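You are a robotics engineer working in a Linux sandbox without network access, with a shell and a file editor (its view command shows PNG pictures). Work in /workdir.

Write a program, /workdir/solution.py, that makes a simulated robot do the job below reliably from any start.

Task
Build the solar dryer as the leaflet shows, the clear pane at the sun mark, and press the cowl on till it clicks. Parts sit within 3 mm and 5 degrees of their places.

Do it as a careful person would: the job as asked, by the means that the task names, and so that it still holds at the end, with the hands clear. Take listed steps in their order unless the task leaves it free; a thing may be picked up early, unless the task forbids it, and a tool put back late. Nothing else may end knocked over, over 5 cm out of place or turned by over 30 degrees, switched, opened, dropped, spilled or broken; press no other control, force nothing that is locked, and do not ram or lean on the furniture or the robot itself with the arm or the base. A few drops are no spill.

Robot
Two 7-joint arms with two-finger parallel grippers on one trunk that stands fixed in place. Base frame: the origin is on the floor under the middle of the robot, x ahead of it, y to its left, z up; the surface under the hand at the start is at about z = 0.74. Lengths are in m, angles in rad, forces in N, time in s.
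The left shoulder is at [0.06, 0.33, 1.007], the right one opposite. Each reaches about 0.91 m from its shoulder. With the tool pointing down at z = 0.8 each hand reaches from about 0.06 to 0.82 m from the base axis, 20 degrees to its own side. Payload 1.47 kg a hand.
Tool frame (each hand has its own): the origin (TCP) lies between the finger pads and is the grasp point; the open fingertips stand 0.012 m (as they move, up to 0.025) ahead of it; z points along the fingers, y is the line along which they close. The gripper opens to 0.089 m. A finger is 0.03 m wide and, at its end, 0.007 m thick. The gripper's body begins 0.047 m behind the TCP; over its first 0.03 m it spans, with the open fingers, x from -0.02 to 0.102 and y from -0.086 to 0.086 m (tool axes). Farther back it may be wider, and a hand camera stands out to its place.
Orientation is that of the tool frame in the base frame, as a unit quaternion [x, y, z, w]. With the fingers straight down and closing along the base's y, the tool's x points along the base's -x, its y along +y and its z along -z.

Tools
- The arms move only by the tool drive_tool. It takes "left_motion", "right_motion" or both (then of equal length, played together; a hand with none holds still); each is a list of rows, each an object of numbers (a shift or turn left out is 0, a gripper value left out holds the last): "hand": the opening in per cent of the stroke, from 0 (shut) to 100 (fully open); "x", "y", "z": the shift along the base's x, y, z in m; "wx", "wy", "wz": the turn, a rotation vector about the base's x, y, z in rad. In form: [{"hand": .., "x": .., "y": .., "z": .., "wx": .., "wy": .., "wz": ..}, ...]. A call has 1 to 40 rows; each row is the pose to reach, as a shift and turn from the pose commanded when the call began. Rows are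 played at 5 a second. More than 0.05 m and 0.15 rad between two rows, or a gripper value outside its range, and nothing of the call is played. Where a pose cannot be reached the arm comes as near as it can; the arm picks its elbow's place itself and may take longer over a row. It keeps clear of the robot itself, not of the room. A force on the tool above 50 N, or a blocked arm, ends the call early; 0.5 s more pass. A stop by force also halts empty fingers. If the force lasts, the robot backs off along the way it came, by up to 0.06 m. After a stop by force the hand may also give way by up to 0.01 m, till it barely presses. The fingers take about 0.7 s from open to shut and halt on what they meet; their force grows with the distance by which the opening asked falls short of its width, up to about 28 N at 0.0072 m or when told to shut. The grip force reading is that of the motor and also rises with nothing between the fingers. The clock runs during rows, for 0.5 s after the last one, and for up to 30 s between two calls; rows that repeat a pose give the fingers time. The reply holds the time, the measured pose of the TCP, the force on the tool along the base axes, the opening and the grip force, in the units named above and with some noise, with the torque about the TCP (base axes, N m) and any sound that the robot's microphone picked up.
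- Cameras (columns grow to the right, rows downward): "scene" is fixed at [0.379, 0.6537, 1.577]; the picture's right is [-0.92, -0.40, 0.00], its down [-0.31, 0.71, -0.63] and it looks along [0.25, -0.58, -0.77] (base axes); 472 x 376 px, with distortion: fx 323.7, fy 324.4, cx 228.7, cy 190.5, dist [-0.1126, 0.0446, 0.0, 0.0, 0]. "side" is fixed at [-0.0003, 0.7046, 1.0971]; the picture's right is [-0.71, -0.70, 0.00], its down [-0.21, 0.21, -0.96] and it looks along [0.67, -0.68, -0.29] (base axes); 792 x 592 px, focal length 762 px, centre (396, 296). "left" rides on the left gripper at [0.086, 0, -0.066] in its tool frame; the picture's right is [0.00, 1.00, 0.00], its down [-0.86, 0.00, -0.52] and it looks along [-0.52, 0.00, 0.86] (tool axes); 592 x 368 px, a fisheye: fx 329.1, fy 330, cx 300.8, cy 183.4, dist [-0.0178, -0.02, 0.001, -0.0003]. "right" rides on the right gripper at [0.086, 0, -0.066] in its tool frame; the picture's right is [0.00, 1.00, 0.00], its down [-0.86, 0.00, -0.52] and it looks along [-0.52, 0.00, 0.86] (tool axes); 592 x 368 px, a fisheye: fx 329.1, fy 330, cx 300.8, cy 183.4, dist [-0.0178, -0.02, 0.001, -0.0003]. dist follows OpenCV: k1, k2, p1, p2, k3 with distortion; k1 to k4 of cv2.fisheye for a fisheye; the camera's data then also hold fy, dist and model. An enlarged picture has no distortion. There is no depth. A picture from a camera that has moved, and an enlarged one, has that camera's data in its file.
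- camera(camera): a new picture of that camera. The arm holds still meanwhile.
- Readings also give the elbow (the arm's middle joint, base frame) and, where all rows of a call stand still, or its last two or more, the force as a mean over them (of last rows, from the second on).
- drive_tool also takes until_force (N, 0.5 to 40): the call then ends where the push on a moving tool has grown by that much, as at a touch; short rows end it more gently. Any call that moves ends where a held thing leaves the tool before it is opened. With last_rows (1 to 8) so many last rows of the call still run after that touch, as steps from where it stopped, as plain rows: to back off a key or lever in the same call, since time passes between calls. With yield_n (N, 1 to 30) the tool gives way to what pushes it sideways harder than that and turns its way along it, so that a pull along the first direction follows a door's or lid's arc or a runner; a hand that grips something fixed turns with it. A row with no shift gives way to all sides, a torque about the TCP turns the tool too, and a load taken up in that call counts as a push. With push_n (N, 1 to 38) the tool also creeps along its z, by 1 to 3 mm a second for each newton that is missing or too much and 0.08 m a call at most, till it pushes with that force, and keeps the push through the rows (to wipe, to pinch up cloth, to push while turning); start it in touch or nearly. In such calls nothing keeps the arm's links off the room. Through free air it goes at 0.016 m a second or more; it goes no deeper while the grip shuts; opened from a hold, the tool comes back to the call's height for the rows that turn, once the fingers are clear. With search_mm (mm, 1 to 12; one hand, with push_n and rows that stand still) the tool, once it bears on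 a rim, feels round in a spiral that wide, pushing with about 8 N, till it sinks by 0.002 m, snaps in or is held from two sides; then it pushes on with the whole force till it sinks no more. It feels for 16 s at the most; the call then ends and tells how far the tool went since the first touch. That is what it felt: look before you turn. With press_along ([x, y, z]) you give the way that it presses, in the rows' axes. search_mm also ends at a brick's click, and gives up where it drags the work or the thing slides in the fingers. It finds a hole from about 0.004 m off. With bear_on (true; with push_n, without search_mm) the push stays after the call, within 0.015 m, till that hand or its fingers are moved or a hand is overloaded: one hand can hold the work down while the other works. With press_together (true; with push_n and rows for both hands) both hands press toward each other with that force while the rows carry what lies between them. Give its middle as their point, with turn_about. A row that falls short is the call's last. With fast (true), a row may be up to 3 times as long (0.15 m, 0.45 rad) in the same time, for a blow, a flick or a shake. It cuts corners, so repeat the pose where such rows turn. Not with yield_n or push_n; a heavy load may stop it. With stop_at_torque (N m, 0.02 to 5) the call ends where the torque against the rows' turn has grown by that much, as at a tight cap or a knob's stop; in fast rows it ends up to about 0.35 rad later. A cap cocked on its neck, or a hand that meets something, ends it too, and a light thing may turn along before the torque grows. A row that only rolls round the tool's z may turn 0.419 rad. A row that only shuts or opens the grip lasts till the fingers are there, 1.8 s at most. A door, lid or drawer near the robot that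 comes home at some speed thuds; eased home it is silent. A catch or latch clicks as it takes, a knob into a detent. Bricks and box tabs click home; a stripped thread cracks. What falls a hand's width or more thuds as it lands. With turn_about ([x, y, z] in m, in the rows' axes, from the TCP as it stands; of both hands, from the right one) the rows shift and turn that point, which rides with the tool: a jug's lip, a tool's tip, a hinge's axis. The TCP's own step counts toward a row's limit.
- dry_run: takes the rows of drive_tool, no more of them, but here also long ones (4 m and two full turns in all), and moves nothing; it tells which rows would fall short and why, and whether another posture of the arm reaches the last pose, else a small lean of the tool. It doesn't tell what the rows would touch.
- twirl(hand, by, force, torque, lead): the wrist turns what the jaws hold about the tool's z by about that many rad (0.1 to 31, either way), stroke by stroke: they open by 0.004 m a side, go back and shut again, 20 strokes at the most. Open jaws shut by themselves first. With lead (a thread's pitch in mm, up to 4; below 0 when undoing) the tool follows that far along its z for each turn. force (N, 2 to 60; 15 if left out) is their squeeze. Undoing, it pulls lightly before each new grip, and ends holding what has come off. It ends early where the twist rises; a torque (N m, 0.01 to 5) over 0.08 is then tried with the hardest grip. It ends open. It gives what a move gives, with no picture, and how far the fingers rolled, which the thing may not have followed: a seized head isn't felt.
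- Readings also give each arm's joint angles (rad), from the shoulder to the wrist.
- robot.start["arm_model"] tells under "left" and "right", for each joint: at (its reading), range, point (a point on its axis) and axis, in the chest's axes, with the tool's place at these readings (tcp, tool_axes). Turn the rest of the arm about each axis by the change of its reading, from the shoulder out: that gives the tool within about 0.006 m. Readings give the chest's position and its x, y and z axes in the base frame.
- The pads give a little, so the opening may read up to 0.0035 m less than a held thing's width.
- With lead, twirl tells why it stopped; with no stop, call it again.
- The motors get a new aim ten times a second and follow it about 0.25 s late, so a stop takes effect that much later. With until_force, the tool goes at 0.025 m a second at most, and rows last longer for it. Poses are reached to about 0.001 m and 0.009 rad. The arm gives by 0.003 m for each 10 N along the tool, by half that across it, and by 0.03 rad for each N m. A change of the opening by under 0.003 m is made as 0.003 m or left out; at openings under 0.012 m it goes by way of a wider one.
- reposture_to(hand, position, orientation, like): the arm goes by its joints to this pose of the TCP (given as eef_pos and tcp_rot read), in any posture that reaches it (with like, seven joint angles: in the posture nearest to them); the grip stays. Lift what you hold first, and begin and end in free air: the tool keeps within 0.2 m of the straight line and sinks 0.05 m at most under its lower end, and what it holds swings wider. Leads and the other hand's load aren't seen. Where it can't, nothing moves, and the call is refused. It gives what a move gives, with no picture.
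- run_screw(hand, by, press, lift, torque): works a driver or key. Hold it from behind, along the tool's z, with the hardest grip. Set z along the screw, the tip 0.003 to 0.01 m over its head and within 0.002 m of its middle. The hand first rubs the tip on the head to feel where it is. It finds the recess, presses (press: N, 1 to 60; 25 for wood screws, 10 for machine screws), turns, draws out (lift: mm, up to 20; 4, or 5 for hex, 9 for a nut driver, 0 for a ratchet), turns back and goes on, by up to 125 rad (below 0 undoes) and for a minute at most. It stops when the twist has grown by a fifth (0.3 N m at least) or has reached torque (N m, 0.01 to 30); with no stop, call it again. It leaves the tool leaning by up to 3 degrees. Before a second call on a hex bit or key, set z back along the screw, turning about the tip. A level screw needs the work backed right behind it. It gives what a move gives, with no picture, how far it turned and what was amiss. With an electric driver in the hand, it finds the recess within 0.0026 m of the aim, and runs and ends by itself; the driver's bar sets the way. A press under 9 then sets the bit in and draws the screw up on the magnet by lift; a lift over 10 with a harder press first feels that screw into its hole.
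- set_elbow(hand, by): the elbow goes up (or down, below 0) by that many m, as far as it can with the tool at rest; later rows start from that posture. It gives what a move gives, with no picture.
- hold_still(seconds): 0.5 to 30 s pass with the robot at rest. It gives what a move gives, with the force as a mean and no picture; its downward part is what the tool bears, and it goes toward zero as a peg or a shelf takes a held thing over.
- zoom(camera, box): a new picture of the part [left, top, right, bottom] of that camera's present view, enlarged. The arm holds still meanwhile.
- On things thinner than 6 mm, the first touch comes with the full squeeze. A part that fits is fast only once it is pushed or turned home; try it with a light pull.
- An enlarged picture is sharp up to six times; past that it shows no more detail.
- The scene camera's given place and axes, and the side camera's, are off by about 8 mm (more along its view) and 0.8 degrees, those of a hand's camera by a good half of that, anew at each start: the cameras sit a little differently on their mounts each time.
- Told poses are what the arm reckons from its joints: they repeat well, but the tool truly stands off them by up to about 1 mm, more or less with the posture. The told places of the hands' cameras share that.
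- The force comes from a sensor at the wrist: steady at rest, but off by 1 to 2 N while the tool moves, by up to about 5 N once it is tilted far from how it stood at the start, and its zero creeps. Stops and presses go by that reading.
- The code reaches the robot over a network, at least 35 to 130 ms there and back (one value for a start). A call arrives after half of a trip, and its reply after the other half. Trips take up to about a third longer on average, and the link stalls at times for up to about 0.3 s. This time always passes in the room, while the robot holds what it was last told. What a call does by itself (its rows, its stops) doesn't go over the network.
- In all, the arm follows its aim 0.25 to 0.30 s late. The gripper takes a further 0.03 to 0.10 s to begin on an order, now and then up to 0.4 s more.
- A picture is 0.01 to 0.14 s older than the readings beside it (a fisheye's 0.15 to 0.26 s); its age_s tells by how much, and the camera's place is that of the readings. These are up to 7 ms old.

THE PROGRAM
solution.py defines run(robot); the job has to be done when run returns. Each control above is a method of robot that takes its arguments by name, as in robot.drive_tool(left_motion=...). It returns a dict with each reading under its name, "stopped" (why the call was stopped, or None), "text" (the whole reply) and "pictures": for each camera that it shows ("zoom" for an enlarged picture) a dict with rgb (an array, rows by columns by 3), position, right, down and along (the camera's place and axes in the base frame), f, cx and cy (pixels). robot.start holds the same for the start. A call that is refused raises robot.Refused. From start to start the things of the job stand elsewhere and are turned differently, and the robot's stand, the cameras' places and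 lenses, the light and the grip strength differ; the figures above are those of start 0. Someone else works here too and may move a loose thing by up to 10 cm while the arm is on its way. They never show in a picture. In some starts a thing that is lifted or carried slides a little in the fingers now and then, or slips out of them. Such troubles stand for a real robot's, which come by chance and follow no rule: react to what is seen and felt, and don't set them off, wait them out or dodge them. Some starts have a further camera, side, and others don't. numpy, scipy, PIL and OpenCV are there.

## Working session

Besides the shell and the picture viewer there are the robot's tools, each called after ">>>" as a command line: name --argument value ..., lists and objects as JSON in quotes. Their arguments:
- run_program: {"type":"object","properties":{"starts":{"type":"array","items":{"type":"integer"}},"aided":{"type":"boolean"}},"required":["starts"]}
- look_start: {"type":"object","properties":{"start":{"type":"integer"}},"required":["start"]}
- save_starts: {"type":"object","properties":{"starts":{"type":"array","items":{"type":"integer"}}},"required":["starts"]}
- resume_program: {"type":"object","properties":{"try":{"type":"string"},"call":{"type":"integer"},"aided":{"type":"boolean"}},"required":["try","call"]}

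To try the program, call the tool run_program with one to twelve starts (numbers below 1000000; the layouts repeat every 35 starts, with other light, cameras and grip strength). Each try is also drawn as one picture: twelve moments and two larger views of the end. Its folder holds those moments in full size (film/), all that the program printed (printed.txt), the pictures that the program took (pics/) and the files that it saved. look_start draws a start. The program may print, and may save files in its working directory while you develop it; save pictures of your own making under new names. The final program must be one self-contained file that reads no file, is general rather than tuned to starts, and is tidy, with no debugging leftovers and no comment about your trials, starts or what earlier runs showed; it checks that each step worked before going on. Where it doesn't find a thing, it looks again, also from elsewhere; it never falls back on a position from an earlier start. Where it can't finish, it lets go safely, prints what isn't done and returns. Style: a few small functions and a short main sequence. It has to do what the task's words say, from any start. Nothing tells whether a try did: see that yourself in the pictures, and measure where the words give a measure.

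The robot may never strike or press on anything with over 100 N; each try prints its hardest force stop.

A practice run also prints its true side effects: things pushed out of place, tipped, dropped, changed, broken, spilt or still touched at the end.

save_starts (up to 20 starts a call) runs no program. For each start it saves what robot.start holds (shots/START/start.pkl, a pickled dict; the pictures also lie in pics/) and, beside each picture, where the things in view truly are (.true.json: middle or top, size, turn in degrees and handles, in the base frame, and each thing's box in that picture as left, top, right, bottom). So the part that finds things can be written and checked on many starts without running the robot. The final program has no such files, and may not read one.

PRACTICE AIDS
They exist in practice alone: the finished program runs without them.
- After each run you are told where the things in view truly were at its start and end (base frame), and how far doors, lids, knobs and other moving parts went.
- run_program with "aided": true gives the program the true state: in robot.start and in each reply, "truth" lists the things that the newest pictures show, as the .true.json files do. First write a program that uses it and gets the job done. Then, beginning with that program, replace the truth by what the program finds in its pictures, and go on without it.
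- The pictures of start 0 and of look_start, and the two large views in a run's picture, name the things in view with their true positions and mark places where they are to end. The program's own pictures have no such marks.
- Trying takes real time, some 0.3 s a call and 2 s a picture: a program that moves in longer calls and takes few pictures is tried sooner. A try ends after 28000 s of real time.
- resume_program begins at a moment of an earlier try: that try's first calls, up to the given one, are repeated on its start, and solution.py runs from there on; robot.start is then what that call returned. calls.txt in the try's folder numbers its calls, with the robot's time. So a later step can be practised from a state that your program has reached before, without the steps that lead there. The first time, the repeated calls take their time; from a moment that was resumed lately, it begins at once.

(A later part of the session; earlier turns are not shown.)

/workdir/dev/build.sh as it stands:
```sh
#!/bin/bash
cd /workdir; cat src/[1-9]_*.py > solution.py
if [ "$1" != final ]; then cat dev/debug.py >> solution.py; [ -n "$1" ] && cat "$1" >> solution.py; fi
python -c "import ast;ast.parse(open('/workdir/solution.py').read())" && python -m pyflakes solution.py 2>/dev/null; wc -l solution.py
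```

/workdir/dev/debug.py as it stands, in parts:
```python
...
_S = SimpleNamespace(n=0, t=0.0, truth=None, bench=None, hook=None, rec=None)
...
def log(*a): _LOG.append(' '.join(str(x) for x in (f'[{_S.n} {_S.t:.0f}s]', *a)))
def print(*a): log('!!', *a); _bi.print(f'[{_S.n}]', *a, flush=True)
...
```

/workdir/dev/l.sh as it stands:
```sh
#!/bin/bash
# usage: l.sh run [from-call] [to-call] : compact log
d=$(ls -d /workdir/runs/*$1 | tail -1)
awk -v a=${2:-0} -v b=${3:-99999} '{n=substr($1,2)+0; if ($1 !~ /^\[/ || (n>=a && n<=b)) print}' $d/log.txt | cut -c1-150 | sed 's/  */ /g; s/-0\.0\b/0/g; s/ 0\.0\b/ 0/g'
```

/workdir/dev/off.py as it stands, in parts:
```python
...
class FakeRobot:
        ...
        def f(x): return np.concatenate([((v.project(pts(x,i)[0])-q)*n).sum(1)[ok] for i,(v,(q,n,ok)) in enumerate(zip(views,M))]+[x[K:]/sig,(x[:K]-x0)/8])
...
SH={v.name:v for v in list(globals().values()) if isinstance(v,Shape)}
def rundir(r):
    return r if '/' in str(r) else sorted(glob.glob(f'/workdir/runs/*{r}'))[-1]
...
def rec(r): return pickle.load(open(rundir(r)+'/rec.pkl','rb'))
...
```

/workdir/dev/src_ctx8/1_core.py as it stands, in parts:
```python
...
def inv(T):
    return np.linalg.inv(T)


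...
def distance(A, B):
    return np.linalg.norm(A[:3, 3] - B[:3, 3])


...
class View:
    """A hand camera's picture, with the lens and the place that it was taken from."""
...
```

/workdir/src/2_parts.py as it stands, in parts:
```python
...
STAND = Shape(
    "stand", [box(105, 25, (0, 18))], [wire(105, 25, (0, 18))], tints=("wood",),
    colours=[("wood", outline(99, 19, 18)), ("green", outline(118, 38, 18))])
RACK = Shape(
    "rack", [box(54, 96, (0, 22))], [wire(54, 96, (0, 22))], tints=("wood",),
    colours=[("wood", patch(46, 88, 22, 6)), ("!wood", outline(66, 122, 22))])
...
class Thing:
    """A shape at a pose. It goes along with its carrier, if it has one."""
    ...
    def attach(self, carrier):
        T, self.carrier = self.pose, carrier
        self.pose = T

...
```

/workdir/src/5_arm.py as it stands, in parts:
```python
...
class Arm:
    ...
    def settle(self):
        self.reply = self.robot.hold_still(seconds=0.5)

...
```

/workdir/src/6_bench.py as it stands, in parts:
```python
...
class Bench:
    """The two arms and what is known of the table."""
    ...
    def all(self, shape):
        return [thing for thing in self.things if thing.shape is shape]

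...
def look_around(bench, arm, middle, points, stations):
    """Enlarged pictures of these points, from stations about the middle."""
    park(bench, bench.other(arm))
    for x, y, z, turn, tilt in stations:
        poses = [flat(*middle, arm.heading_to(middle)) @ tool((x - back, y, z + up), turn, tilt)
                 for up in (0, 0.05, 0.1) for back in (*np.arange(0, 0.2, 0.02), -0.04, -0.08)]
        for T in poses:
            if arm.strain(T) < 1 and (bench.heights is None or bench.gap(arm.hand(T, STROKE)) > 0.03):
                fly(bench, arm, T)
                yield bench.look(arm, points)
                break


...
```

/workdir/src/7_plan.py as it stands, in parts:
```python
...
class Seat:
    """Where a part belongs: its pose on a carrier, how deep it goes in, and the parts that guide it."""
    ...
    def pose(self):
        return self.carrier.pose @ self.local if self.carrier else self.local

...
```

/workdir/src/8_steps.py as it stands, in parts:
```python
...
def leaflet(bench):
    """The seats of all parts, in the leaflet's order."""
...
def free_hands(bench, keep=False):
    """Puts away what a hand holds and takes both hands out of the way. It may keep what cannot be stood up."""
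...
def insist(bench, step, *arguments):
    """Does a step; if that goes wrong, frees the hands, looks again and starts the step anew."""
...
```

```bash
cd /workdir && cat dev/r5.py; cat dev/t5.py | head -40
```

```text
exec(open('/workdir/dev/off.py').read())
import json
st=pickle.load(open('/workdir/shots/4/start.pkl','rb')); r=FakeRobot(st)
arms={h:Arm(r,h) for h in('left','right')}
TT={}
for c in ['scene','side','left','right']:
    try:
        for x in json.load(open(f'/workdir/shots/4/pics/000_{c}.true.json'))['things']: TT[x['name'],tuple(x['centre'])]=x
    except FileNotFoundError: pass
d={'truth':list(TT.values())}
def V(n,h):
    v=View(pickle.load(open(f'/workdir/runs/005_start4/{n}.pkl','rb'))['pic'],arms[h]); v.hands=[Thing(hand_shape(STROKE),vtcp(v))]; return v
for h,p in(('left','base'),('right','rbase')):
    base=Thing(BASE,tpose(truths(d,'base')[0])); calib(arms[h],[V(f'{p}{i}',h) for i in range(6)],base)
exec(open('/workdir/dev/off.py').read())
# offline planning on the truth of all saved starts
d0=loadrun(RUNS[1]); eyes=pickle.load(open('/workdir/dev/eyes.pkl','rb'))
for v in d0['S']: v.hands=[Thing(hand_shape(STROKE),vtcp(v))]
for h,a in d0['arms'].items(): a.eye_error=eyes[RUNS[1],h]
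atlas=Atlas(d0['S']); table,_=atlas.ground(truth_scene(d0))
def mk(s):
    d=shot(s); b=Bench(FakeRobot(d['start'])); b.things=truth_scene(d); b.atlas,b.table,b.heights=atlas,table,np.zeros(table.shape,np.float32)
    for arm in b.arms:
        T=arm.home; arm.aim=T
        arm.reply=dict(arm.reply); arm.reply[arm.side+'_eef_pos']=T[:3,3]; arm.reply[arm.side+'_tcp_rot']=Rotation.from_matrix(T[:3,:3]).as_quat(); arm.reply[arm.side+'_joint angles']=arm.posture(T)
    return b
def draw(im,t,col,T=None):
    for so in t.shape.solids[:2]:
        P=apply(t.pose if T is None else T,so.points); uv=np.c_[(0.7-P[:,1])*330,(1.05-P[:,0])*330].astype(np.int32)
        cv2.polylines(im,[cv2.convexHull(uv)],True,col,1)
def planall(b,full=True):
    out=[]; im=np.full((290,480,3),255,np.uint8)
    for t in b.things: draw(im,t,(0,0,0))
    for _ in range(8):
        site,way,near=choose_site(b)
        if not near: break
        t=near[0]; T=next(free_places(b,t,t.pose[:2,3],(0,45,-45,90),[site,way]))[0]; p=choose(b,[t],on_table(t.shape,T))
        out.append(f'shift {t.shape.name} {distance(T,t.pose)*100:.0f}cm {p and round(p.cost,2)}'); t.pose=T; draw(im,t,(0,160,0))
    draw(im,site,(255,0,0)); draw(im,way,(0,0,255))
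    p=choose(b,[b.base],on_table(BASE,site.pose))
    out.append(f'base {show(b.base.pose)[[0,1,5]].round()} -> {show(site.pose)[[0,1,5]].round()} {p and (p.arm.side[0],round(p.cost,2))}'); b.base.pose=site.pose
    seats=leaflet(b)
    for s in seats if full else []:
        things=[t for t in b.all(s.shape) if t not in [e.part for e in seats]]
        p=choose(b,things,s); t=p.thing if p else things[0]
        if not p:
            def mv(b,t,T):
                q=choose(b,[t],on_table(t.shape,T))
                if q: out.append(f'[nearer {q.arm.side[0]}{q.cost:.1f} {show(T)[[0,1,5]].round()}]'); t.pose=T
                return q is not None
            globals()['move_to']=mv
            try: bring_nearer(b,t,s); p=choose(b,things,s)
            except Trouble: pass
        out.append(f'{s.name[:3]}:{p.arm.side[0]}{p.cost:.1f}' if p else f'{s.name}:NONE')
```

```bash
cd /workdir && (timeout 550 python dev/t22.py WALL POST > /tmp/a.txt 2>&1 & sleep 3; timeout 550 python dev/t22.py PIPE STONE > /tmp/b.txt 2>&1; wait); cat /tmp/a.txt /tmp/b.txt | cut -c1-200
```

```text
runner wall 2 GRIP l want right > r 0.0 [ 0  0 -1] > l 0.0 [39 43 84] > r 0.4 [ -6   0 133] OK 0s
runner wall 2 GRIP r want left > l 0.0 [ 0  0 -1] > r 0.2 [-41  43  84] > l 0.7 [ -8   0 134] OK 1s
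runner wall 117 spare l want left > r 0.0 [ 0  0 -1] > l 0.0 [ -6   0 133] OK 0s
runner wall 117 spare l want right > r 0.0 [ 0  0 -1] > l 0.0 [39 43 84] > r 0.4 [ -6   0 133] OK 0s
runner wall 108 spare r want left > l 0.0 [ -6   0 133] OK 0s
runner wall 111 spare l want left > r 0.0 [ 0  0 -1] > l 0.0 [ -6   0 133] OK 0s
post 2 GRIP l want right > r 0.0 [-18   0  70] > l 0.2 [20  0 22] > r 0.0 [ -6   0 146] OK 1s
post 2 GRIP r want left > l 0.0 [-18   0  70] > r 0.2 [  0 -19  30] > l 0.0 [  0   6 146] OK 0s
post 339 spare l want left > r 0.0 [  0 -20  83] > l 0.0 [  0   8 146] OK 0s
post 339 spare l want right > r 0.0 [  0 -20  83] > l 0.2 [-18   0  35] > r 0.0 [ -6   0 146] OK 0s
post 330 spare r want left > l 0.0 [  0 -20  83] > r 0.2 [-20   0  22] > l 0.0 [  6   0 146] OK 1s
post 333 spare l want left OK 0s
pipe 2 GRIP l want right > r 0.0 [-16   0   6] > l 1.0 [13 -3 35] > r 0.0 [-5  0 61] OK 23s
pipe 2 GRIP r want left > l 0.0 [-16   0   6] > r 1.0 [13 -3 35] > l 0.1 [-8  0 62] OK 32s
pipe 587 spare l want left > r 0.0 [-10 -13   6] > l 0.0 [-5  0 61] OK 3s
pipe 587 spare l want right > r 0.1 [-2 -7 62] OK 10s
pipe 578 spare r want left > l 0.1 [-7 -2 62] OK 9s
pipe 581 spare l want left > r 0.0 [-16   0   6] > l 0.0 [-5  0 61] OK 3s
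stone 2 GRIP l want right > r 0.0 [-46   0  11] > l 0.0 [46  0 11] > r 0.0 [-3  0 32] OK 0s
stone 2 GRIP r want left > l 0.0 [-46   0  11] > r 0.0 [46  0 11] > l 0.1 [-5  0 34] OK 0s
stone 65 spare l want left > r 0.0 [46  0 11] > l 0.1 [-5  0 34] OK 0s
stone 65 spare l want right > r 0.0 [46  0 11] > l 0.0 [-46   0  11] > r 0.0 [-3  0 32] OK 0s
stone 56 spare r want left > l 0.1 [-5  0 34] OK 0s
stone 59 spare l want left > r 0.0 [-46   0  11] > l 0.1 [ 7  0 35] OK 0s
```

>>> run_program --starts '[50,70,71,74,75,77,79,80]' --aided true

```text
start 50: the program ran to its end; ended at 1105 s after 624 calls; force stops 0; side effects: none; picture: runs/027_start50/film.png
truly, at the start (base frame, m): dryer base middle [0.608, -0.051, 0.753], turned -88.0 degrees; heat stone middle [0.376, 0.401, 0.751], turned -155.0 degrees; grooved post middle [0.492, 0.372, 0.829], turned -73.0 degrees; grooved post middle [0.545, 0.388, 0.829], turned 107.0 degrees; grooved post middle [0.597, 0.405, 0.829], turned 17.0 degrees; grooved post middle [0.65, 0.421, 0.829], turned -73.0 degrees; runner wall middle [0.605, 0.281, 0.813], turned 170.0 degrees; runner wall middle [0.577, 0.113, 0.813], turned -10.0 degrees; black panel middle [0.595, 0.219, 0.814], turned -10.0 degrees; clear pane middle [0.587, 0.172, 0.814], turned -10.0 degrees; drying sieve middle [0.408, 0.146, 0.749], turned -4.0 degrees; drying sieve middle [0.418, -0.2, 0.749], turned -179.0 degrees; dryer roof middle [0.601, -0.297, 0.753], turned -89.0 degrees; chimney pipe middle [0.769, -0.299, 0.775], turned 47.0 degrees; stem thermometer middle [0.646, -0.473, 0.761], turned -37.0 degrees; chimney cowl middle [0.455, -0.327, 0.76], turned -52.0 degrees
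truly, at the end (base frame, m): dryer base middle [0.505, -0.047, 0.753], turned -90.0 degrees; heat stone middle [0.505, -0.047, 0.773], turned 90.0 degrees; grooved post middle [0.44, 0.038, 0.831], turned -90.0 degrees; grooved post middle [0.44, -0.131, 0.831], turned 0.0 degrees; grooved post middle [0.57, 0.038, 0.831], turned 180.0 degrees; grooved post middle [0.57, -0.132, 0.831], turned 89.0 degrees; runner wall middle [0.504, -0.122, 0.83], turned 180.0 degrees; runner wall middle [0.506, 0.028, 0.83], turned 0.0 degrees; black panel middle [0.571, -0.047, 0.83], turned -90.0 degrees; clear pane middle [0.44, -0.046, 0.83], turned -90.0 degrees; drying sieve middle [0.505, -0.047, 0.815], turned 90.0 degrees; drying sieve middle [0.505, -0.046, 0.859], turned 90.0 degrees; dryer roof middle [0.506, -0.046, 0.915], turned -90.0 degrees; chimney pipe middle [0.506, -0.046, 0.944], turned 56.0 degrees; stem thermometer middle [0.476, -0.106, 0.901], turned -91.0 degrees; chimney cowl middle [0.506, -0.046, 0.989], turned -43.0 degrees
[622] The solar dryer is built.

start 70: the program ran to its end; ended at 1029 s after 599 calls; force stops 0; side effects: none; picture: runs/027_start70/film.png
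truly, at the start (base frame, m): dryer base middle [0.681, -0.062, 0.753], turned -177.0 degrees; heat stone middle [0.455, 0.397, 0.751], turned -112.0 degrees; grooved post middle [0.543, 0.394, 0.829], turned -88.0 degrees; grooved post middle [0.598, 0.396, 0.829], turned 92.0 degrees; grooved post middle [0.653, 0.398, 0.829], turned 2.0 degrees; grooved post middle [0.708, 0.4, 0.829], turned -88.0 degrees; runner wall middle [0.655, 0.247, 0.813], turned -177.0 degrees; runner wall middle [0.664, 0.076, 0.813], turned 3.0 degrees; black panel middle [0.659, 0.184, 0.814], turned 3.0 degrees; clear pane middle [0.661, 0.136, 0.814], turned 3.0 degrees; drying sieve middle [0.469, 0.186, 0.749], turned 23.0 degrees; drying sieve middle [0.466, -0.124, 0.749], turned 10.0 degrees; dryer roof middle [0.658, -0.311, 0.753], turned -91.0 degrees; chimney pipe middle [0.853, -0.438, 0.775], turned 78.0 degrees; stem thermometer middle [0.757, -0.523, 0.761], turned -146.0 degrees; chimney cowl middle [0.59, -0.512, 0.76], turned 6.0 degrees
truly, at the end (base frame, m): dryer base middle [0.491, -0.045, 0.753], turned -90.0 degrees; heat stone middle [0.491, -0.046, 0.773], turned 90.0 degrees; grooved post middle [0.425, 0.039, 0.831], turned -91.0 degrees; grooved post middle [0.426, -0.131, 0.831], turned 1.0 degrees; grooved post middle [0.556, 0.04, 0.831], turned -180.0 degrees; grooved post middle [0.556, -0.13, 0.831], turned 90.0 degrees; runner wall middle [0.491, -0.12, 0.83], turned -180.0 degrees; runner wall middle [0.491, 0.029, 0.83], turned 0.0 degrees; black panel middle [0.556, -0.045, 0.83], turned -90.0 degrees; clear pane middle [0.425, -0.046, 0.83], turned -90.0 degrees; drying sieve middle [0.492, -0.046, 0.859], turned 90.0 degrees; drying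 sieve middle [0.492, -0.045, 0.815], turned -90.0 degrees; dryer roof middle [0.491, -0.045, 0.915], turned -90.0 degrees; chimney pipe middle [0.492, -0.045, 0.944], turned 68.0 degrees; stem thermometer middle [0.462, -0.104, 0.901], turned -90.0 degrees; chimney cowl middle [0.492, -0.045, 0.989], turned -3.0 degrees
[597] The solar dryer is built.

start 71: the program ran to its end; ended at 996 s after 561 calls; force stops 0; side effects: none; picture: runs/027_start71/film.png
truly, at the start (base frame, m): dryer base middle [0.549, -0.058, 0.753], turned -91.0 degrees; heat stone middle [0.666, 0.394, 0.751], turned -37.0 degrees; grooved post middle [0.392, 0.348, 0.829], turned -91.0 degrees; grooved post middle [0.447, 0.347, 0.829], turned 89.0 degrees; grooved post middle [0.502, 0.346, 0.829], turned -1.0 degrees; grooved post middle [0.557, 0.345, 0.829], turned -91.0 degrees; runner wall middle [0.627, 0.276, 0.813], turned 175.0 degrees; runner wall middle [0.613, 0.105, 0.813], turned -5.0 degrees; black panel middle [0.622, 0.213, 0.814], turned -5.0 degrees; clear pane middle [0.618, 0.165, 0.814], turned -5.0 degrees; drying sieve middle [0.422, 0.21, 0.749], turned -156.0 degrees; drying sieve middle [0.359, -0.271, 0.749], turned 62.0 degrees; dryer roof middle [0.576, -0.313, 0.753], turned -91.0 degrees; chimney pipe middle [0.374, -0.502, 0.775], turned 73.0 degrees; stem thermometer middle [0.576, -0.478, 0.761], turned -90.0 degrees; chimney cowl middle [0.75, -0.384, 0.76], turned 124.0 degrees
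truly, at the end (base frame, m): dryer base middle [0.549, -0.058, 0.753], turned -91.0 degrees; heat stone middle [0.549, -0.058, 0.773], turned -91.0 degrees; grooved post middle [0.486, 0.028, 0.831], turned -91.0 degrees; grooved post middle [0.616, 0.025, 0.831], turned 179.0 degrees; grooved post middle [0.483, -0.142, 0.831], turned -1.0 degrees; grooved post middle [0.613, -0.144, 0.831], turned 89.0 degrees; runner wall middle [0.548, -0.133, 0.83], turned 179.0 degrees; runner wall middle [0.55, 0.017, 0.83], turned -1.0 degrees; black panel middle [0.614, -0.06, 0.83], turned -91.0 degrees; clear pane middle [0.484, -0.058, 0.83], turned -91.0 degrees; drying sieve middle [0.551, -0.058, 0.859], turned -91.0 degrees; drying sieve middle [0.55, -0.058, 0.815], turned 89.0 degrees; dryer roof middle [0.549, -0.058, 0.915], turned -91.0 degrees; chimney pipe middle [0.549, -0.058, 0.944], turned 83.0 degrees; stem thermometer middle [0.519, -0.117, 0.901], turned -91.0 degrees; chimney cowl middle [0.549, -0.058, 0.989], turned 133.0 degrees
[559] The solar dryer is built.

start 74: the program ran to its end; ended at 986 s after 560 calls; force stops 0; side effects: none; picture: runs/027_start74/film.png
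truly, at the start (base frame, m): dryer base middle [0.557, -0.001, 0.753], turned -85.0 degrees; heat stone middle [0.52, 0.364, 0.751], turned -85.0 degrees; grooved post middle [0.607, 0.43, 0.829], turned -78.0 degrees; grooved post middle [0.66, 0.441, 0.829], turned 102.0 degrees; grooved post middle [0.714, 0.453, 0.829], turned 12.0 degrees; grooved post middle [0.768, 0.465, 0.829], turned -78.0 degrees; runner wall middle [0.73, 0.335, 0.813], turned 173.0 degrees; runner wall middle [0.711, 0.165, 0.813], turned -7.0 degrees; black panel middle [0.723, 0.273, 0.814], turned -7.0 degrees; clear pane middle [0.718, 0.225, 0.814], turned -7.0 degrees; drying sieve middle [0.461, 0.213, 0.749], turned 90.0 degrees; drying sieve middle [0.493, -0.218, 0.749], turned -93.0 degrees; dryer roof middle [0.675, -0.247, 0.753], turned -89.0 degrees; chimney pipe middle [0.834, -0.426, 0.775], turned 96.0 degrees; stem thermometer middle [0.654, -0.416, 0.761], turned 68.0 degrees; chimney cowl middle [0.741, -0.506, 0.76], turned -67.0 degrees
truly, at the end (base frame, m): dryer base middle [0.557, -0.001, 0.753], turned -85.0 degrees; heat stone middle [0.557, -0.001, 0.773], turned -85.0 degrees; grooved post middle [0.614, 0.09, 0.831], turned -174.0 degrees; grooved post middle [0.629, -0.08, 0.831], turned 95.0 degrees; grooved post middle [0.5, -0.091, 0.831], turned 5.0 degrees; grooved post middle [0.485, 0.078, 0.831], turned -85.0 degrees; runner wall middle [0.564, -0.075, 0.83], turned -175.0 degrees; runner wall middle [0.55, 0.074, 0.83], turned 5.0 degrees; black panel middle [0.622, 0.005, 0.83], turned -85.0 degrees; clear pane middle [0.493, -0.007, 0.83], turned -85.0 degrees; drying sieve middle [0.557, 0.0, 0.815], turned 95.0 degrees; drying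 sieve middle [0.557, -0.001, 0.859], turned -85.0 degrees; dryer roof middle [0.556, 0.0, 0.915], turned -85.0 degrees; chimney pipe middle [0.557, 0.0, 0.944], turned 91.0 degrees; stem thermometer middle [0.532, -0.063, 0.901], turned -85.0 degrees; chimney cowl middle [0.557, 0.0, 0.989], turned -71.0 degrees
[558] The solar dryer is built.

start 75: the program ran to its end; ended at 1485 s after 795 calls; force stops 0; side effects: none; picture: runs/027_start75/film.png
truly, at the start (base frame, m): dryer base middle [0.689, -0.14, 0.753], turned 81.0 degrees; heat stone middle [0.868, 0.334, 0.751], turned -166.0 degrees; grooved post middle [0.51, 0.3, 0.829], turned -66.0 degrees; grooved post middle [0.56, 0.322, 0.829], turned 114.0 degrees; grooved post middle [0.61, 0.345, 0.829], turned 24.0 degrees; grooved post middle [0.66, 0.367, 0.829], turned -66.0 degrees; runner wall middle [0.685, 0.222, 0.813], turned -170.0 degrees; runner wall middle [0.714, 0.053, 0.813], turned 10.0 degrees; black panel middle [0.696, 0.159, 0.814], turned 10.0 degrees; clear pane middle [0.704, 0.112, 0.814], turned 10.0 degrees; drying sieve middle [0.512, 0.085, 0.749], turned -92.0 degrees; drying sieve middle [0.492, -0.307, 0.749], turned -79.0 degrees; dryer roof middle [0.913, -0.383, 0.753], turned 85.0 degrees; chimney pipe middle [0.625, -0.536, 0.775], turned -72.0 degrees; stem thermometer middle [0.51, -0.545, 0.761], turned -159.0 degrees; chimney cowl middle [0.7, -0.335, 0.76], turned 139.0 degrees
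truly, at the end (base frame, m): dryer base middle [0.535, -0.06, 0.753], turned -90.0 degrees; heat stone middle [0.535, -0.06, 0.773], turned 90.0 degrees; grooved post middle [0.47, 0.025, 0.831], turned -90.0 degrees; grooved post middle [0.6, 0.024, 0.831], turned 180.0 degrees; grooved post middle [0.469, -0.145, 0.831], turned -1.0 degrees; grooved post middle [0.599, -0.145, 0.831], turned 89.0 degrees; runner wall middle [0.535, -0.135, 0.83], turned 180.0 degrees; runner wall middle [0.535, 0.014, 0.83], turned 0.0 degrees; black panel middle [0.6, -0.061, 0.83], turned -90.0 degrees; clear pane middle [0.47, -0.06, 0.83], turned -91.0 degrees; drying sieve middle [0.536, -0.061, 0.815], turned -90.0 degrees; drying sieve middle [0.535, -0.06, 0.859], turned -90.0 degrees; dryer roof middle [0.536, -0.06, 0.915], turned -90.0 degrees; chimney pipe middle [0.536, -0.059, 0.944], turned -83.0 degrees; stem thermometer middle [0.506, -0.119, 0.901], turned -90.0 degrees; chimney cowl middle [0.536, -0.059, 0.989], turned 147.0 degrees
[58] Trying again: the sieve slipped out.
[240] Trying again: the post slipped out.
[500] Trying again: the sieve slipped out.
[702] Trying again: the cowl has moved.
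[793] The solar dryer is built.

start 77: the program ran to its end; ended at 1115 s after 608 calls; force stops 0; side effects: none; picture: runs/027_start77/film.png
truly, at the start (base frame, m): dryer base middle [0.578, -0.117, 0.753], turned -95.0 degrees; heat stone middle [0.33, 0.265, 0.751], turned -111.0 degrees; grooved post middle [0.417, 0.308, 0.829], turned -68.0 degrees; grooved post middle [0.468, 0.328, 0.829], turned 112.0 degrees; grooved post middle [0.519, 0.349, 0.829], turned 22.0 degrees; grooved post middle [0.57, 0.37, 0.829], turned -68.0 degrees; runner wall middle [0.546, 0.233, 0.813], turned -177.0 degrees; runner wall middle [0.554, 0.062, 0.813], turned 3.0 degrees; black panel middle [0.549, 0.17, 0.814], turned 3.0 degrees; clear pane middle [0.552, 0.122, 0.814], turned 3.0 degrees; drying sieve middle [0.359, 0.112, 0.749], turned 24.0 degrees; drying sieve middle [0.367, -0.157, 0.749], turned 116.0 degrees; dryer roof middle [0.57, -0.397, 0.753], turned -88.0 degrees; chimney pipe middle [0.348, -0.366, 0.775], turned -170.0 degrees; stem thermometer middle [0.399, -0.527, 0.761], turned 173.0 degrees; chimney cowl middle [0.753, -0.557, 0.76], turned 139.0 degrees
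truly, at the end (base frame, m): dryer base middle [0.506, -0.092, 0.753], turned -90.0 degrees; heat stone middle [0.507, -0.092, 0.773], turned -90.0 degrees; grooved post middle [0.442, -0.006, 0.831], turned -90.0 degrees; grooved post middle [0.441, -0.176, 0.831], turned 0.0 degrees; grooved post middle [0.572, -0.007, 0.831], turned 180.0 degrees; grooved post middle [0.571, -0.177, 0.831], turned 90.0 degrees; runner wall middle [0.506, -0.167, 0.83], turned 179.0 degrees; runner wall middle [0.507, -0.017, 0.83], turned 0.0 degrees; black panel middle [0.572, -0.092, 0.83], turned 90.0 degrees; clear pane middle [0.441, -0.092, 0.83], turned -91.0 degrees; drying sieve middle [0.507, -0.092, 0.815], turned -91.0 degrees; drying sieve middle [0.506, -0.093, 0.859], turned -91.0 degrees; dryer roof middle [0.508, -0.092, 0.915], turned -90.0 degrees; chimney pipe middle [0.508, -0.092, 0.944], turned -160.0 degrees; stem thermometer middle [0.478, -0.152, 0.901], turned -90.0 degrees; chimney cowl middle [0.508, -0.092, 0.989], turned 149.0 degrees
[606] The solar dryer is built.

start 79: the program ran to its end; ended at 1129 s after 637 calls; force stops 0; side effects: none; picture: runs/027_start79/film.png
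truly, at the start (base frame, m): dryer base middle [0.692, -0.139, 0.753], turned -94.0 degrees; heat stone middle [0.417, 0.207, 0.751], turned -1.0 degrees; grooved post middle [0.469, 0.277, 0.829], turned -83.0 degrees; grooved post middle [0.524, 0.284, 0.829], turned 97.0 degrees; grooved post middle [0.578, 0.29, 0.829], turned 7.0 degrees; grooved post middle [0.633, 0.297, 0.829], turned -83.0 degrees; runner wall middle [0.669, 0.187, 0.813], turned -180.0 degrees; runner wall middle [0.67, 0.016, 0.813], turned 0.0 degrees; black panel middle [0.67, 0.124, 0.814], turned 0.0 degrees; clear pane middle [0.67, 0.076, 0.814], turned 0.0 degrees; drying sieve middle [0.455, -0.011, 0.749], turned -94.0 degrees; drying sieve middle [0.502, -0.272, 0.749], turned -88.0 degrees; dryer roof middle [0.683, -0.42, 0.753], turned 91.0 degrees; chimney pipe middle [0.574, -0.606, 0.775], turned 141.0 degrees; stem thermometer middle [0.539, -0.398, 0.761], turned 63.0 degrees; chimney cowl middle [0.445, -0.603, 0.76], turned 136.0 degrees
truly, at the end (base frame, m): dryer base middle [0.491, -0.105, 0.753], turned -90.0 degrees; heat stone middle [0.491, -0.105, 0.773], turned 90.0 degrees; grooved post middle [0.426, -0.019, 0.831], turned -90.0 degrees; grooved post middle [0.426, -0.189, 0.831], turned 0.0 degrees; grooved post middle [0.556, -0.02, 0.831], turned 180.0 degrees; grooved post middle [0.556, -0.191, 0.831], turned 90.0 degrees; runner wall middle [0.491, -0.18, 0.83], turned 179.0 degrees; runner wall middle [0.492, -0.03, 0.83], turned 0.0 degrees; black panel middle [0.557, -0.106, 0.83], turned -90.0 degrees; clear pane middle [0.426, -0.104, 0.83], turned -90.0 degrees; drying sieve middle [0.491, -0.105, 0.859], turned -91.0 degrees; drying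 sieve middle [0.491, -0.104, 0.815], turned -90.0 degrees; dryer roof middle [0.49, -0.104, 0.915], turned -90.0 degrees; chimney pipe middle [0.491, -0.104, 0.944], turned 150.0 degrees; stem thermometer middle [0.46, -0.164, 0.901], turned -90.0 degrees; chimney cowl middle [0.491, -0.104, 0.989], turned 144.0 degrees
[635] The solar dryer is built.

start 80: the program ran to its end; ended at 998 s after 575 calls; force stops 0; side effects: none; picture: runs/027_start80/film.png
truly, at the start (base frame, m): dryer base middle [0.422, -0.055, 0.753], turned 84.0 degrees; heat stone middle [0.426, 0.466, 0.751], turned 26.0 degrees; grooved post middle [0.483, 0.366, 0.829], turned -85.0 degrees; grooved post middle [0.538, 0.371, 0.829], turned 95.0 degrees; grooved post middle [0.593, 0.375, 0.829], turned 5.0 degrees; grooved post middle [0.648, 0.379, 0.829], turned -85.0 degrees; runner wall middle [0.534, 0.284, 0.813], turned -175.0 degrees; runner wall middle [0.548, 0.114, 0.813], turned 5.0 degrees; black panel middle [0.539, 0.221, 0.814], turned 5.0 degrees; clear pane middle [0.543, 0.174, 0.814], turned 5.0 degrees; drying sieve middle [0.362, 0.183, 0.749], turned -81.0 degrees; drying sieve middle [0.357, -0.293, 0.749], turned -96.0 degrees; dryer roof middle [0.557, -0.314, 0.753], turned -88.0 degrees; chimney pipe middle [0.564, -0.511, 0.775], turned 3.0 degrees; stem thermometer middle [0.46, -0.516, 0.761], turned -26.0 degrees; chimney cowl middle [0.719, -0.415, 0.76], turned -115.0 degrees
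truly, at the end (base frame, m): dryer base middle [0.43, -0.045, 0.753], turned -90.0 degrees; heat stone middle [0.43, -0.045, 0.773], turned -90.0 degrees; grooved post middle [0.365, 0.04, 0.831], turned -91.0 degrees; grooved post middle [0.365, -0.13, 0.831], turned 0.0 degrees; grooved post middle [0.496, 0.039, 0.831], turned 180.0 degrees; grooved post middle [0.495, -0.13, 0.831], turned 89.0 degrees; runner wall middle [0.43, -0.12, 0.83], turned 180.0 degrees; runner wall middle [0.431, 0.029, 0.83], turned 0.0 degrees; black panel middle [0.496, -0.046, 0.83], turned -90.0 degrees; clear pane middle [0.365, -0.045, 0.83], turned -90.0 degrees; drying sieve middle [0.431, -0.045, 0.815], turned -90.0 degrees; drying sieve middle [0.431, -0.045, 0.859], turned -90.0 degrees; dryer roof middle [0.43, -0.045, 0.915], turned -90.0 degrees; chimney pipe middle [0.431, -0.045, 0.944], turned 13.0 degrees; stem thermometer middle [0.4, -0.105, 0.901], turned -91.0 degrees; chimney cowl middle [0.431, -0.045, 0.989], turned -106.0 degrees
[573] The solar dryer is built.
```

```bash
cd /workdir && ls runs/027_start70 runs/027_start70/film && cp -r src dev/src_ctx9
```

```text
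runs/027_start70:
calls.txt
film
film.png
log.txt
pics
printed.txt
rec.pkl
solution.py

runs/027_start70/film:
00_0s.png
01_38s.png
02_84s.png
03_126s.png
04_182s.png
05_258s.png
06_324s.png
07_448s.png
08_617s.png
09_803s.png
10_895s.png
11_1029s.png
```

View /workdir/runs/027_start70/film.png

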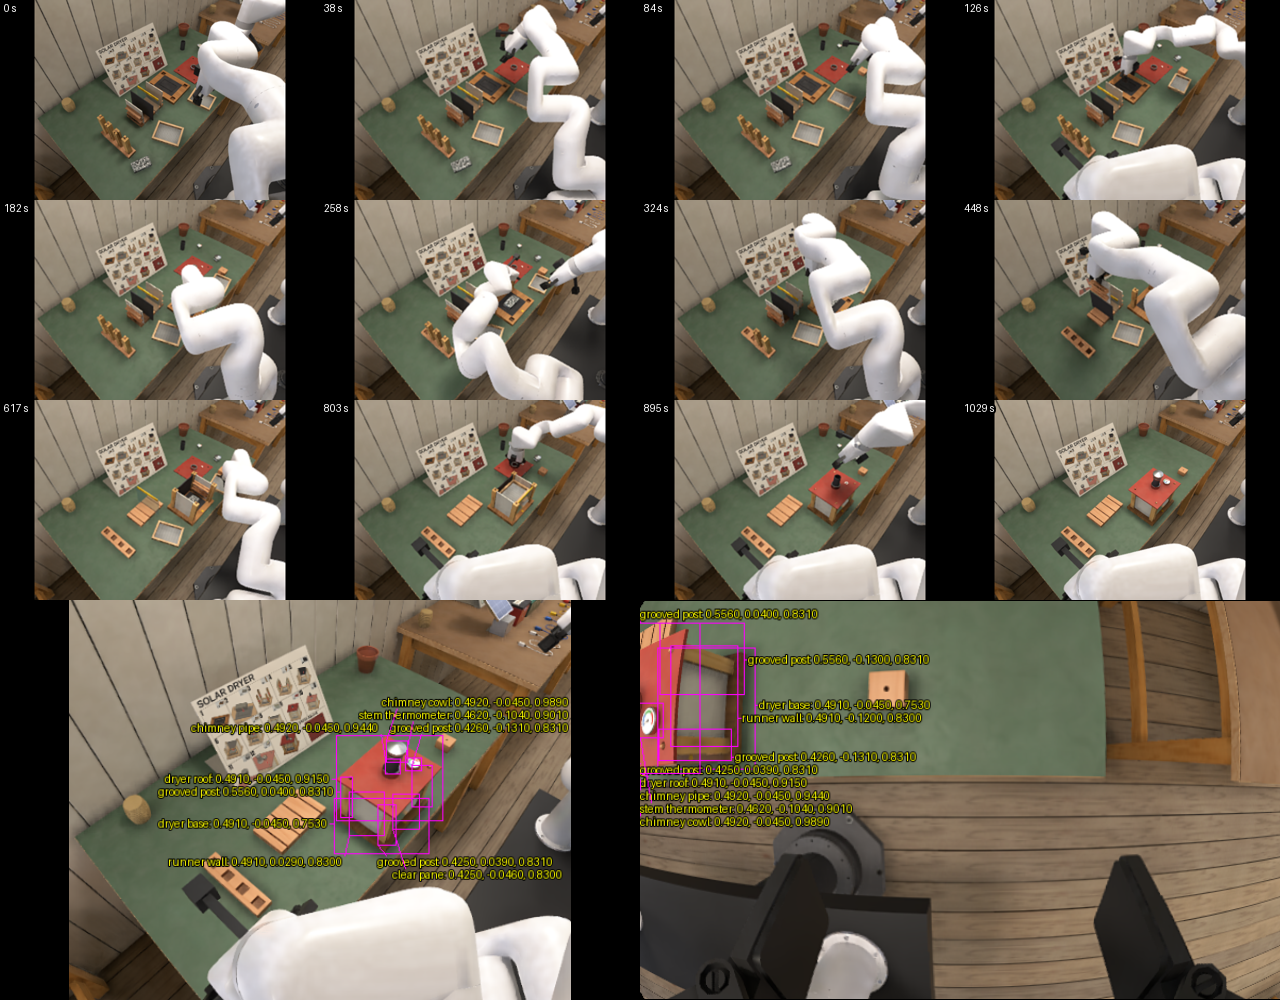

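```bash
cd /workdir && cat > dev/mkres.py <<'EOF'
# usage: mkres.py RUN CALL [extra-code-file] : harness dev/h.py that goes on from that call of an earlier try
exec(open('/workdir/dev/off.py').read())
import base64,zlib
r,call=sys.argv[1],int(sys.argv[2]); R=rec(r)
k=max(i for i,f in enumerate(R['fits']) if f['n']<=call); f=R['fits'][k]
scene=[(n,f['result'] if i==f['thing'] else T,c) for i,(n,T,c) in enumerate(f['scene'])]
start=R['calls'][0][2]; start={a:b for a,b in start.items() if a not in('truth','text')}
start['pictures']={h:{**{a:b for a,b in start['pictures'][h].items()},'rgb':np.zeros_like(start['pictures'][h]['rgb'])} for h in('left','right')}
eyes={}
for l in open(rundir(r)+'/log.txt'):
    if 'calibrate' in l:
        w=l.split(); i=w.index('calibrate'); x=np.array(w[i+3:i+9],float); eyes[w[i+1]]=pose(x[:3]/1000,Rotation.from_euler('xyz',x[3:],True).as_rotvec())
# exact eye errors from a stored view
for g in R['fits'][:k+1]:
    for v in g['views']:
        if len(g['views'])==1 and g['n']>45:
            V=View(dict(v['lens'],rgb=np.zeros((2,2,3))),None); eyes[v['side']]=inv(V.told)@v['eye']
blob=base64.b64encode(zlib.compress(pickle.dumps(dict(start=start,scene=scene,eyes=eyes,ground=R['ground'])))).decode()
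extra=open(sys.argv[3]).read() if len(sys.argv)>3 else 'def prepare(bench, seats): pass\n'
open('/workdir/dev/h.py','w').write(f'''
import base64, zlib
_D = _pk.loads(zlib.decompress(base64.b64decode("{blob}")))
{extra}
def _run(robot):
    robot.start = _D['start']; robot.items[0] = ('start', {{}}, _D['start']); _S.n = {call}
    bench = Bench(robot); SH = {{v.name: v for v in list(globals().values()) if isinstance(v, Shape)}}
    bench.table, bench.heights = _S.ground = _D['ground']
    bench.things = ts = [Thing(SH[n], T.copy()) for n, T, c in _D['scene']]
    for t, (n, T, c) in zip(ts, _D['scene']):
        if c is not None: t.attach(ts[c])
    for t in ts:
        if t.carrier and t.carrier.shape in (RACK, STAND): t.origin = Seat('slot', t.shape, t.carrier, t.local, 16)
    for arm in bench.arms:
        arm.settle(); arm.aim = arm.pose; arm.eye_error = _D['eyes'][arm.side]
    seats = leaflet(bench)
    for seat in seats:
        for t in bench.all(seat.shape):
            if t.carrier is seat.carrier and distance(t.pose, seat.pose) < 0.006: seat.part, t.seat, seat.done = t, seat, True
    try:
        prepare(bench, seats)
        for seat in seats:
            if not seat.done: insist(bench, mount, seat, seats)
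        print("The solar dryer is built.")
    except Trouble as trouble:
        print(f"Stopped: {{trouble}}.")
    free_hands(bench)
''')
print(k,f['n'],[(n,(T[:3,3]*1000).round()) for n,T,c in scene if c is None],len(blob))
EOF
python dev/mkres.py 026_start50 606 && dev/build.sh dev/h.py && sed -n '604,609p' runs/026_start50/calls.txt | cut -c1-150
```

```text
388 606 [('base', array([506., -44., 740.])), ('rack', array([591., 197., 740.])), ('stand', array([570., 398., 740.])), ('cowl', array([ 454., -328.,  740.])), ('pipe', array([ 850., -318.,  755.])), ('thermometer', array([ 646., -474.,  740.]))] 12468
2314 solution.py
604 1103.5 s zoom
605 1106.1 s reposture_to
606 1106.5 s zoom
607 1121.3 s reposture_to
608 1123.8 s reposture_to
609 1124.2 s zoom
```

>>> resume_program --try "026_start50" --call 606 --aided true

```text
start 50: the program ran to its end; ended at 1927 s after 393 calls; force stops 0; side effects: none; picture: runs/028_start50/film.png
truly, at the start (base frame, m): dryer base middle [0.608, -0.051, 0.753], turned -88.0 degrees; heat stone middle [0.376, 0.401, 0.751], turned -155.0 degrees; grooved post middle [0.492, 0.372, 0.829], turned -73.0 degrees; grooved post middle [0.545, 0.388, 0.829], turned 107.0 degrees; grooved post middle [0.597, 0.405, 0.829], turned 17.0 degrees; grooved post middle [0.65, 0.421, 0.829], turned -73.0 degrees; runner wall middle [0.605, 0.281, 0.813], turned 170.0 degrees; runner wall middle [0.577, 0.113, 0.813], turned -10.0 degrees; black panel middle [0.595, 0.219, 0.814], turned -10.0 degrees; clear pane middle [0.587, 0.172, 0.814], turned -10.0 degrees; drying sieve middle [0.408, 0.146, 0.749], turned -4.0 degrees; drying sieve middle [0.418, -0.2, 0.749], turned -179.0 degrees; dryer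 roof middle [0.601, -0.297, 0.753], turned -89.0 degrees; chimney pipe middle [0.769, -0.299, 0.775], turned 47.0 degrees; stem thermometer middle [0.646, -0.473, 0.761], turned -37.0 degrees; chimney cowl middle [0.455, -0.327, 0.76], turned -52.0 degrees
truly, at the end (base frame, m): dryer base middle [0.505, -0.045, 0.753], turned -90.0 degrees; heat stone middle [0.505, -0.045, 0.773], turned 90.0 degrees; grooved post middle [0.44, 0.04, 0.831], turned -90.0 degrees; grooved post middle [0.44, -0.13, 0.831], turned 0.0 degrees; grooved post middle [0.57, 0.04, 0.831], turned 180.0 degrees; grooved post middle [0.57, -0.13, 0.831], turned 90.0 degrees; runner wall middle [0.505, -0.12, 0.83], turned 180.0 degrees; runner wall middle [0.505, 0.03, 0.83], turned 0.0 degrees; black panel middle [0.571, -0.045, 0.83], turned -90.0 degrees; clear pane middle [0.44, -0.045, 0.83], turned -90.0 degrees; drying sieve middle [0.504, -0.045, 0.815], turned 90.0 degrees; drying sieve middle [0.504, -0.045, 0.859], turned 90.0 degrees; dryer roof middle [0.506, -0.044, 0.915], turned -90.0 degrees; chimney pipe middle [0.506, -0.044, 0.944], turned 30.0 degrees; stem thermometer middle [0.646, -0.473, 0.761], turned -37.0 degrees; chimney cowl middle [0.506, -0.044, 0.989], turned -44.0 degrees
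[614] Trying again: the pipe is out of reach.
[708] Trying again: the cowl slipped out.
[794] Trying again: the cowl does not sit right.
[844] Trying again: the cowl does not sit right.
[897] Trying again: the cowl does not sit right.
[946] Trying again: the cowl does not sit right.
[996] Stopped: the cowl does not sit right.
```

```bash
cd /workdir && dev/l.sh 028_start50 600 850 | grep -v "fit#" | cut -c1-140
```

```text
[608 1109s] MOUNT pipe
[608 1109s] plan pipe None
[608 1109s] plan None None
[608 1109s] plan None None
[608 1109s] plan None None
[608 1109s] plan None right cost 1.14 pick [ 767. -300. 766.] hd 78 tilt 32 put [ 767. -300. 766.] hd 78
[614 1130s] !! Trying again: the pipe is out of reach.
[639 1176s] examine#8 pipe 0.60 from [ 771. -293. 754.] to [ 770. -293. 757.] lean 89
[639 1176s] FOUND pipe True [ 770. -293. 757.] lean 89 yaw 77 truth [ 770. -292. 756.] tilt 90 yaw 77.0
[639 1176s] MOUNT pipe
[639 1176s] plan pipe None
[639 1176s] plan None right cost 1.32 pick [ 769. -299. 769.] hd -103 tilt 29 put [ 769. -299. 769.] hd -103
[641 1197s] plan pipe None
[641 1197s] plan pipe None
[641 1197s] plan None right cost 1.18 pick [ 769. -301. 769.] hd -103 tilt 29 put [ 769. -301. 769.] hd -103
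[646 1213s] took, width 0.0699
[647 1215s] meet left seat True cost 0.05 478.2 -18.6 1100.4 118.5 47.7 146.0 grip 2.4 7.3 62.0 -180.0 -26.0 -108.0
[649 1228s] REFUSED reposture_to it found no way there; nothing moved
[650 1228s] REFUSED reposture_to it found no way there; nothing moved
[669 1268s] HANDED to left 0.034
[669 1268s] plan pipe left cost 0.05 pick [ 442. 125. 1122.] hd -0 tilt 25 put [508. -38. 971.] hd -118
[669 1268s] way [442 125 957] [472 106 957] [ 472 106 1019] [ 475 104 1019] [ 475 104 1019] [ 508 -37 1019]
[675 1280s] lookout 20 589.0 -189.5 1074.3 180.0 29.0 -60.0
[686 1298s] IN pipe True rel goal 0.7 0.3 0.6 -0.1 0.1 0 F [-0.7 -0.7 2.2] calls 7
[691 1302s] SEATED pipe True 0.8 0.3 0.5 -0.1 0 0
[692 1307s] MOUNT cowl
[692 1307s] plan cowl left cost 0.22 pick [ 452. -324. 777.] hd -54 tilt 18 put [ 502. -39. 1007.] hd -44
[695 1315s] plan cowl left cost 0.07 pick [ 453. -322. 777.] hd -54 tilt 18 put [ 502. -39. 1007.] hd -44
[700 1326s] took, width 0.0497
[701 1327s] way [ 452 -322 855] [ 475 -302 855] [ 477 -300 855] [ 477 -300 855] [ 481 -260 855] [ 481 -260 915] [ 485 -220 915] [ 485 -220 9
[708 1337s] stopped: stopped in row 3 (left hand): the held thing left the tool; the commanded pose is now the measured one
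[708 1337s] TEXT heard: thud
[708 1337s] !! Trying again: the cowl slipped out.
[737 1390s] examine#85 cowl 0.53 from [ 632. -341. 765.] to [ 630. -341. 765.] lean 2
[737 1390s] FOUND cowl True [ 631. -341. 760.] lean 0 yaw 0 truth [ 630. -341. 760.] tilt 0 yaw -51.0
[737 1390s] MOUNT cowl
[737 1390s] plan None right cost 0.14 pick [ 629. -348. 778.] hd 72 tilt 26 put [ 629. -348. 778.] hd 72
[737 1390s] plan cowl right cost 0.07 pick [ 629. -348. 778.] hd 72 tilt 26 put [ 504. -51. 1008.] hd 82
[739 1404s] plan cowl right cost 0.01 pick [ 629. -346. 777.] hd 72 tilt 18 put [ 505. -49. 1007.] hd 82
[744 1414s] took, width 0.0497
[745 1416s] way [ 629 -346 805] [ 627 -321 805] [ 627 -317 805] [ 627 -317 805] [ 601 -260 805] [ 601 -260 861] [ 574 -202 861] [ 574 -202 9
[756 1430s] lookout 18 347.8 12.9 1091.6 -180.0 29.0 160.0
[766 1446s] IN cowl True rel goal 0 0.4 -0.8 0.1 0 -0.1 F [0.2 0.3 0.7] calls 6
[781 1474s] stopped: stopped in row 4 (right hand): the held thing left the tool; the commanded pose is now the measured one
[781 1474s] PRESS False
[793 1497s] stopped: stopped in row 4 (right hand): the held thing left the tool; the commanded pose is now the measured one
[793 1497s] PRESS False
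[794 1500s] !! Trying again: the cowl does not sit right.
[799 1507s] MOUNT cowl
[799 1507s] plan cowl left cost 0.15 pick [ 509. -40. 1006.] hd -116 tilt 18 put [ 508. -40. 1007.] hd -116
[802 1518s] plan cowl left cost 0.00 pick [ 508. -37. 1006.] hd -116 tilt 18 put [ 507. -38. 1007.] hd -116
[807 1535s] took, width 0.0497
[808 1536s] way [ 509 -37 1045] [ 508 -38 1045] [ 508 -38 1045] [ 508 -38 1045]
[811 1540s] lookout 21 338.4 -41.4 1092.0 180.0 29.0 180.0
[819 1554s] IN cowl True rel goal 0.4 -0.2 -0.8 0 -0.2 -0.2 F [-0.7 -0.7 1.9] calls 4
[831 1579s] stopped: stopped in row 3 (left hand): the held thing left the tool; the commanded pose is now the measured one
[831 1579s] PRESS False
[843 1602s] stopped: stopped in row 3 (left hand): the held thing left the tool; the commanded pose is now the measured one
[843 1602s] PRESS False
[844 1606s] !! Trying again: the cowl does not sit right.
[849 1613s] MOUNT cowl
[849 1613s] plan cowl right cost 0.15 pick [ 508. -48. 1006.] hd 118 tilt 18 put [ 508. -48. 1007.] hd 118
```

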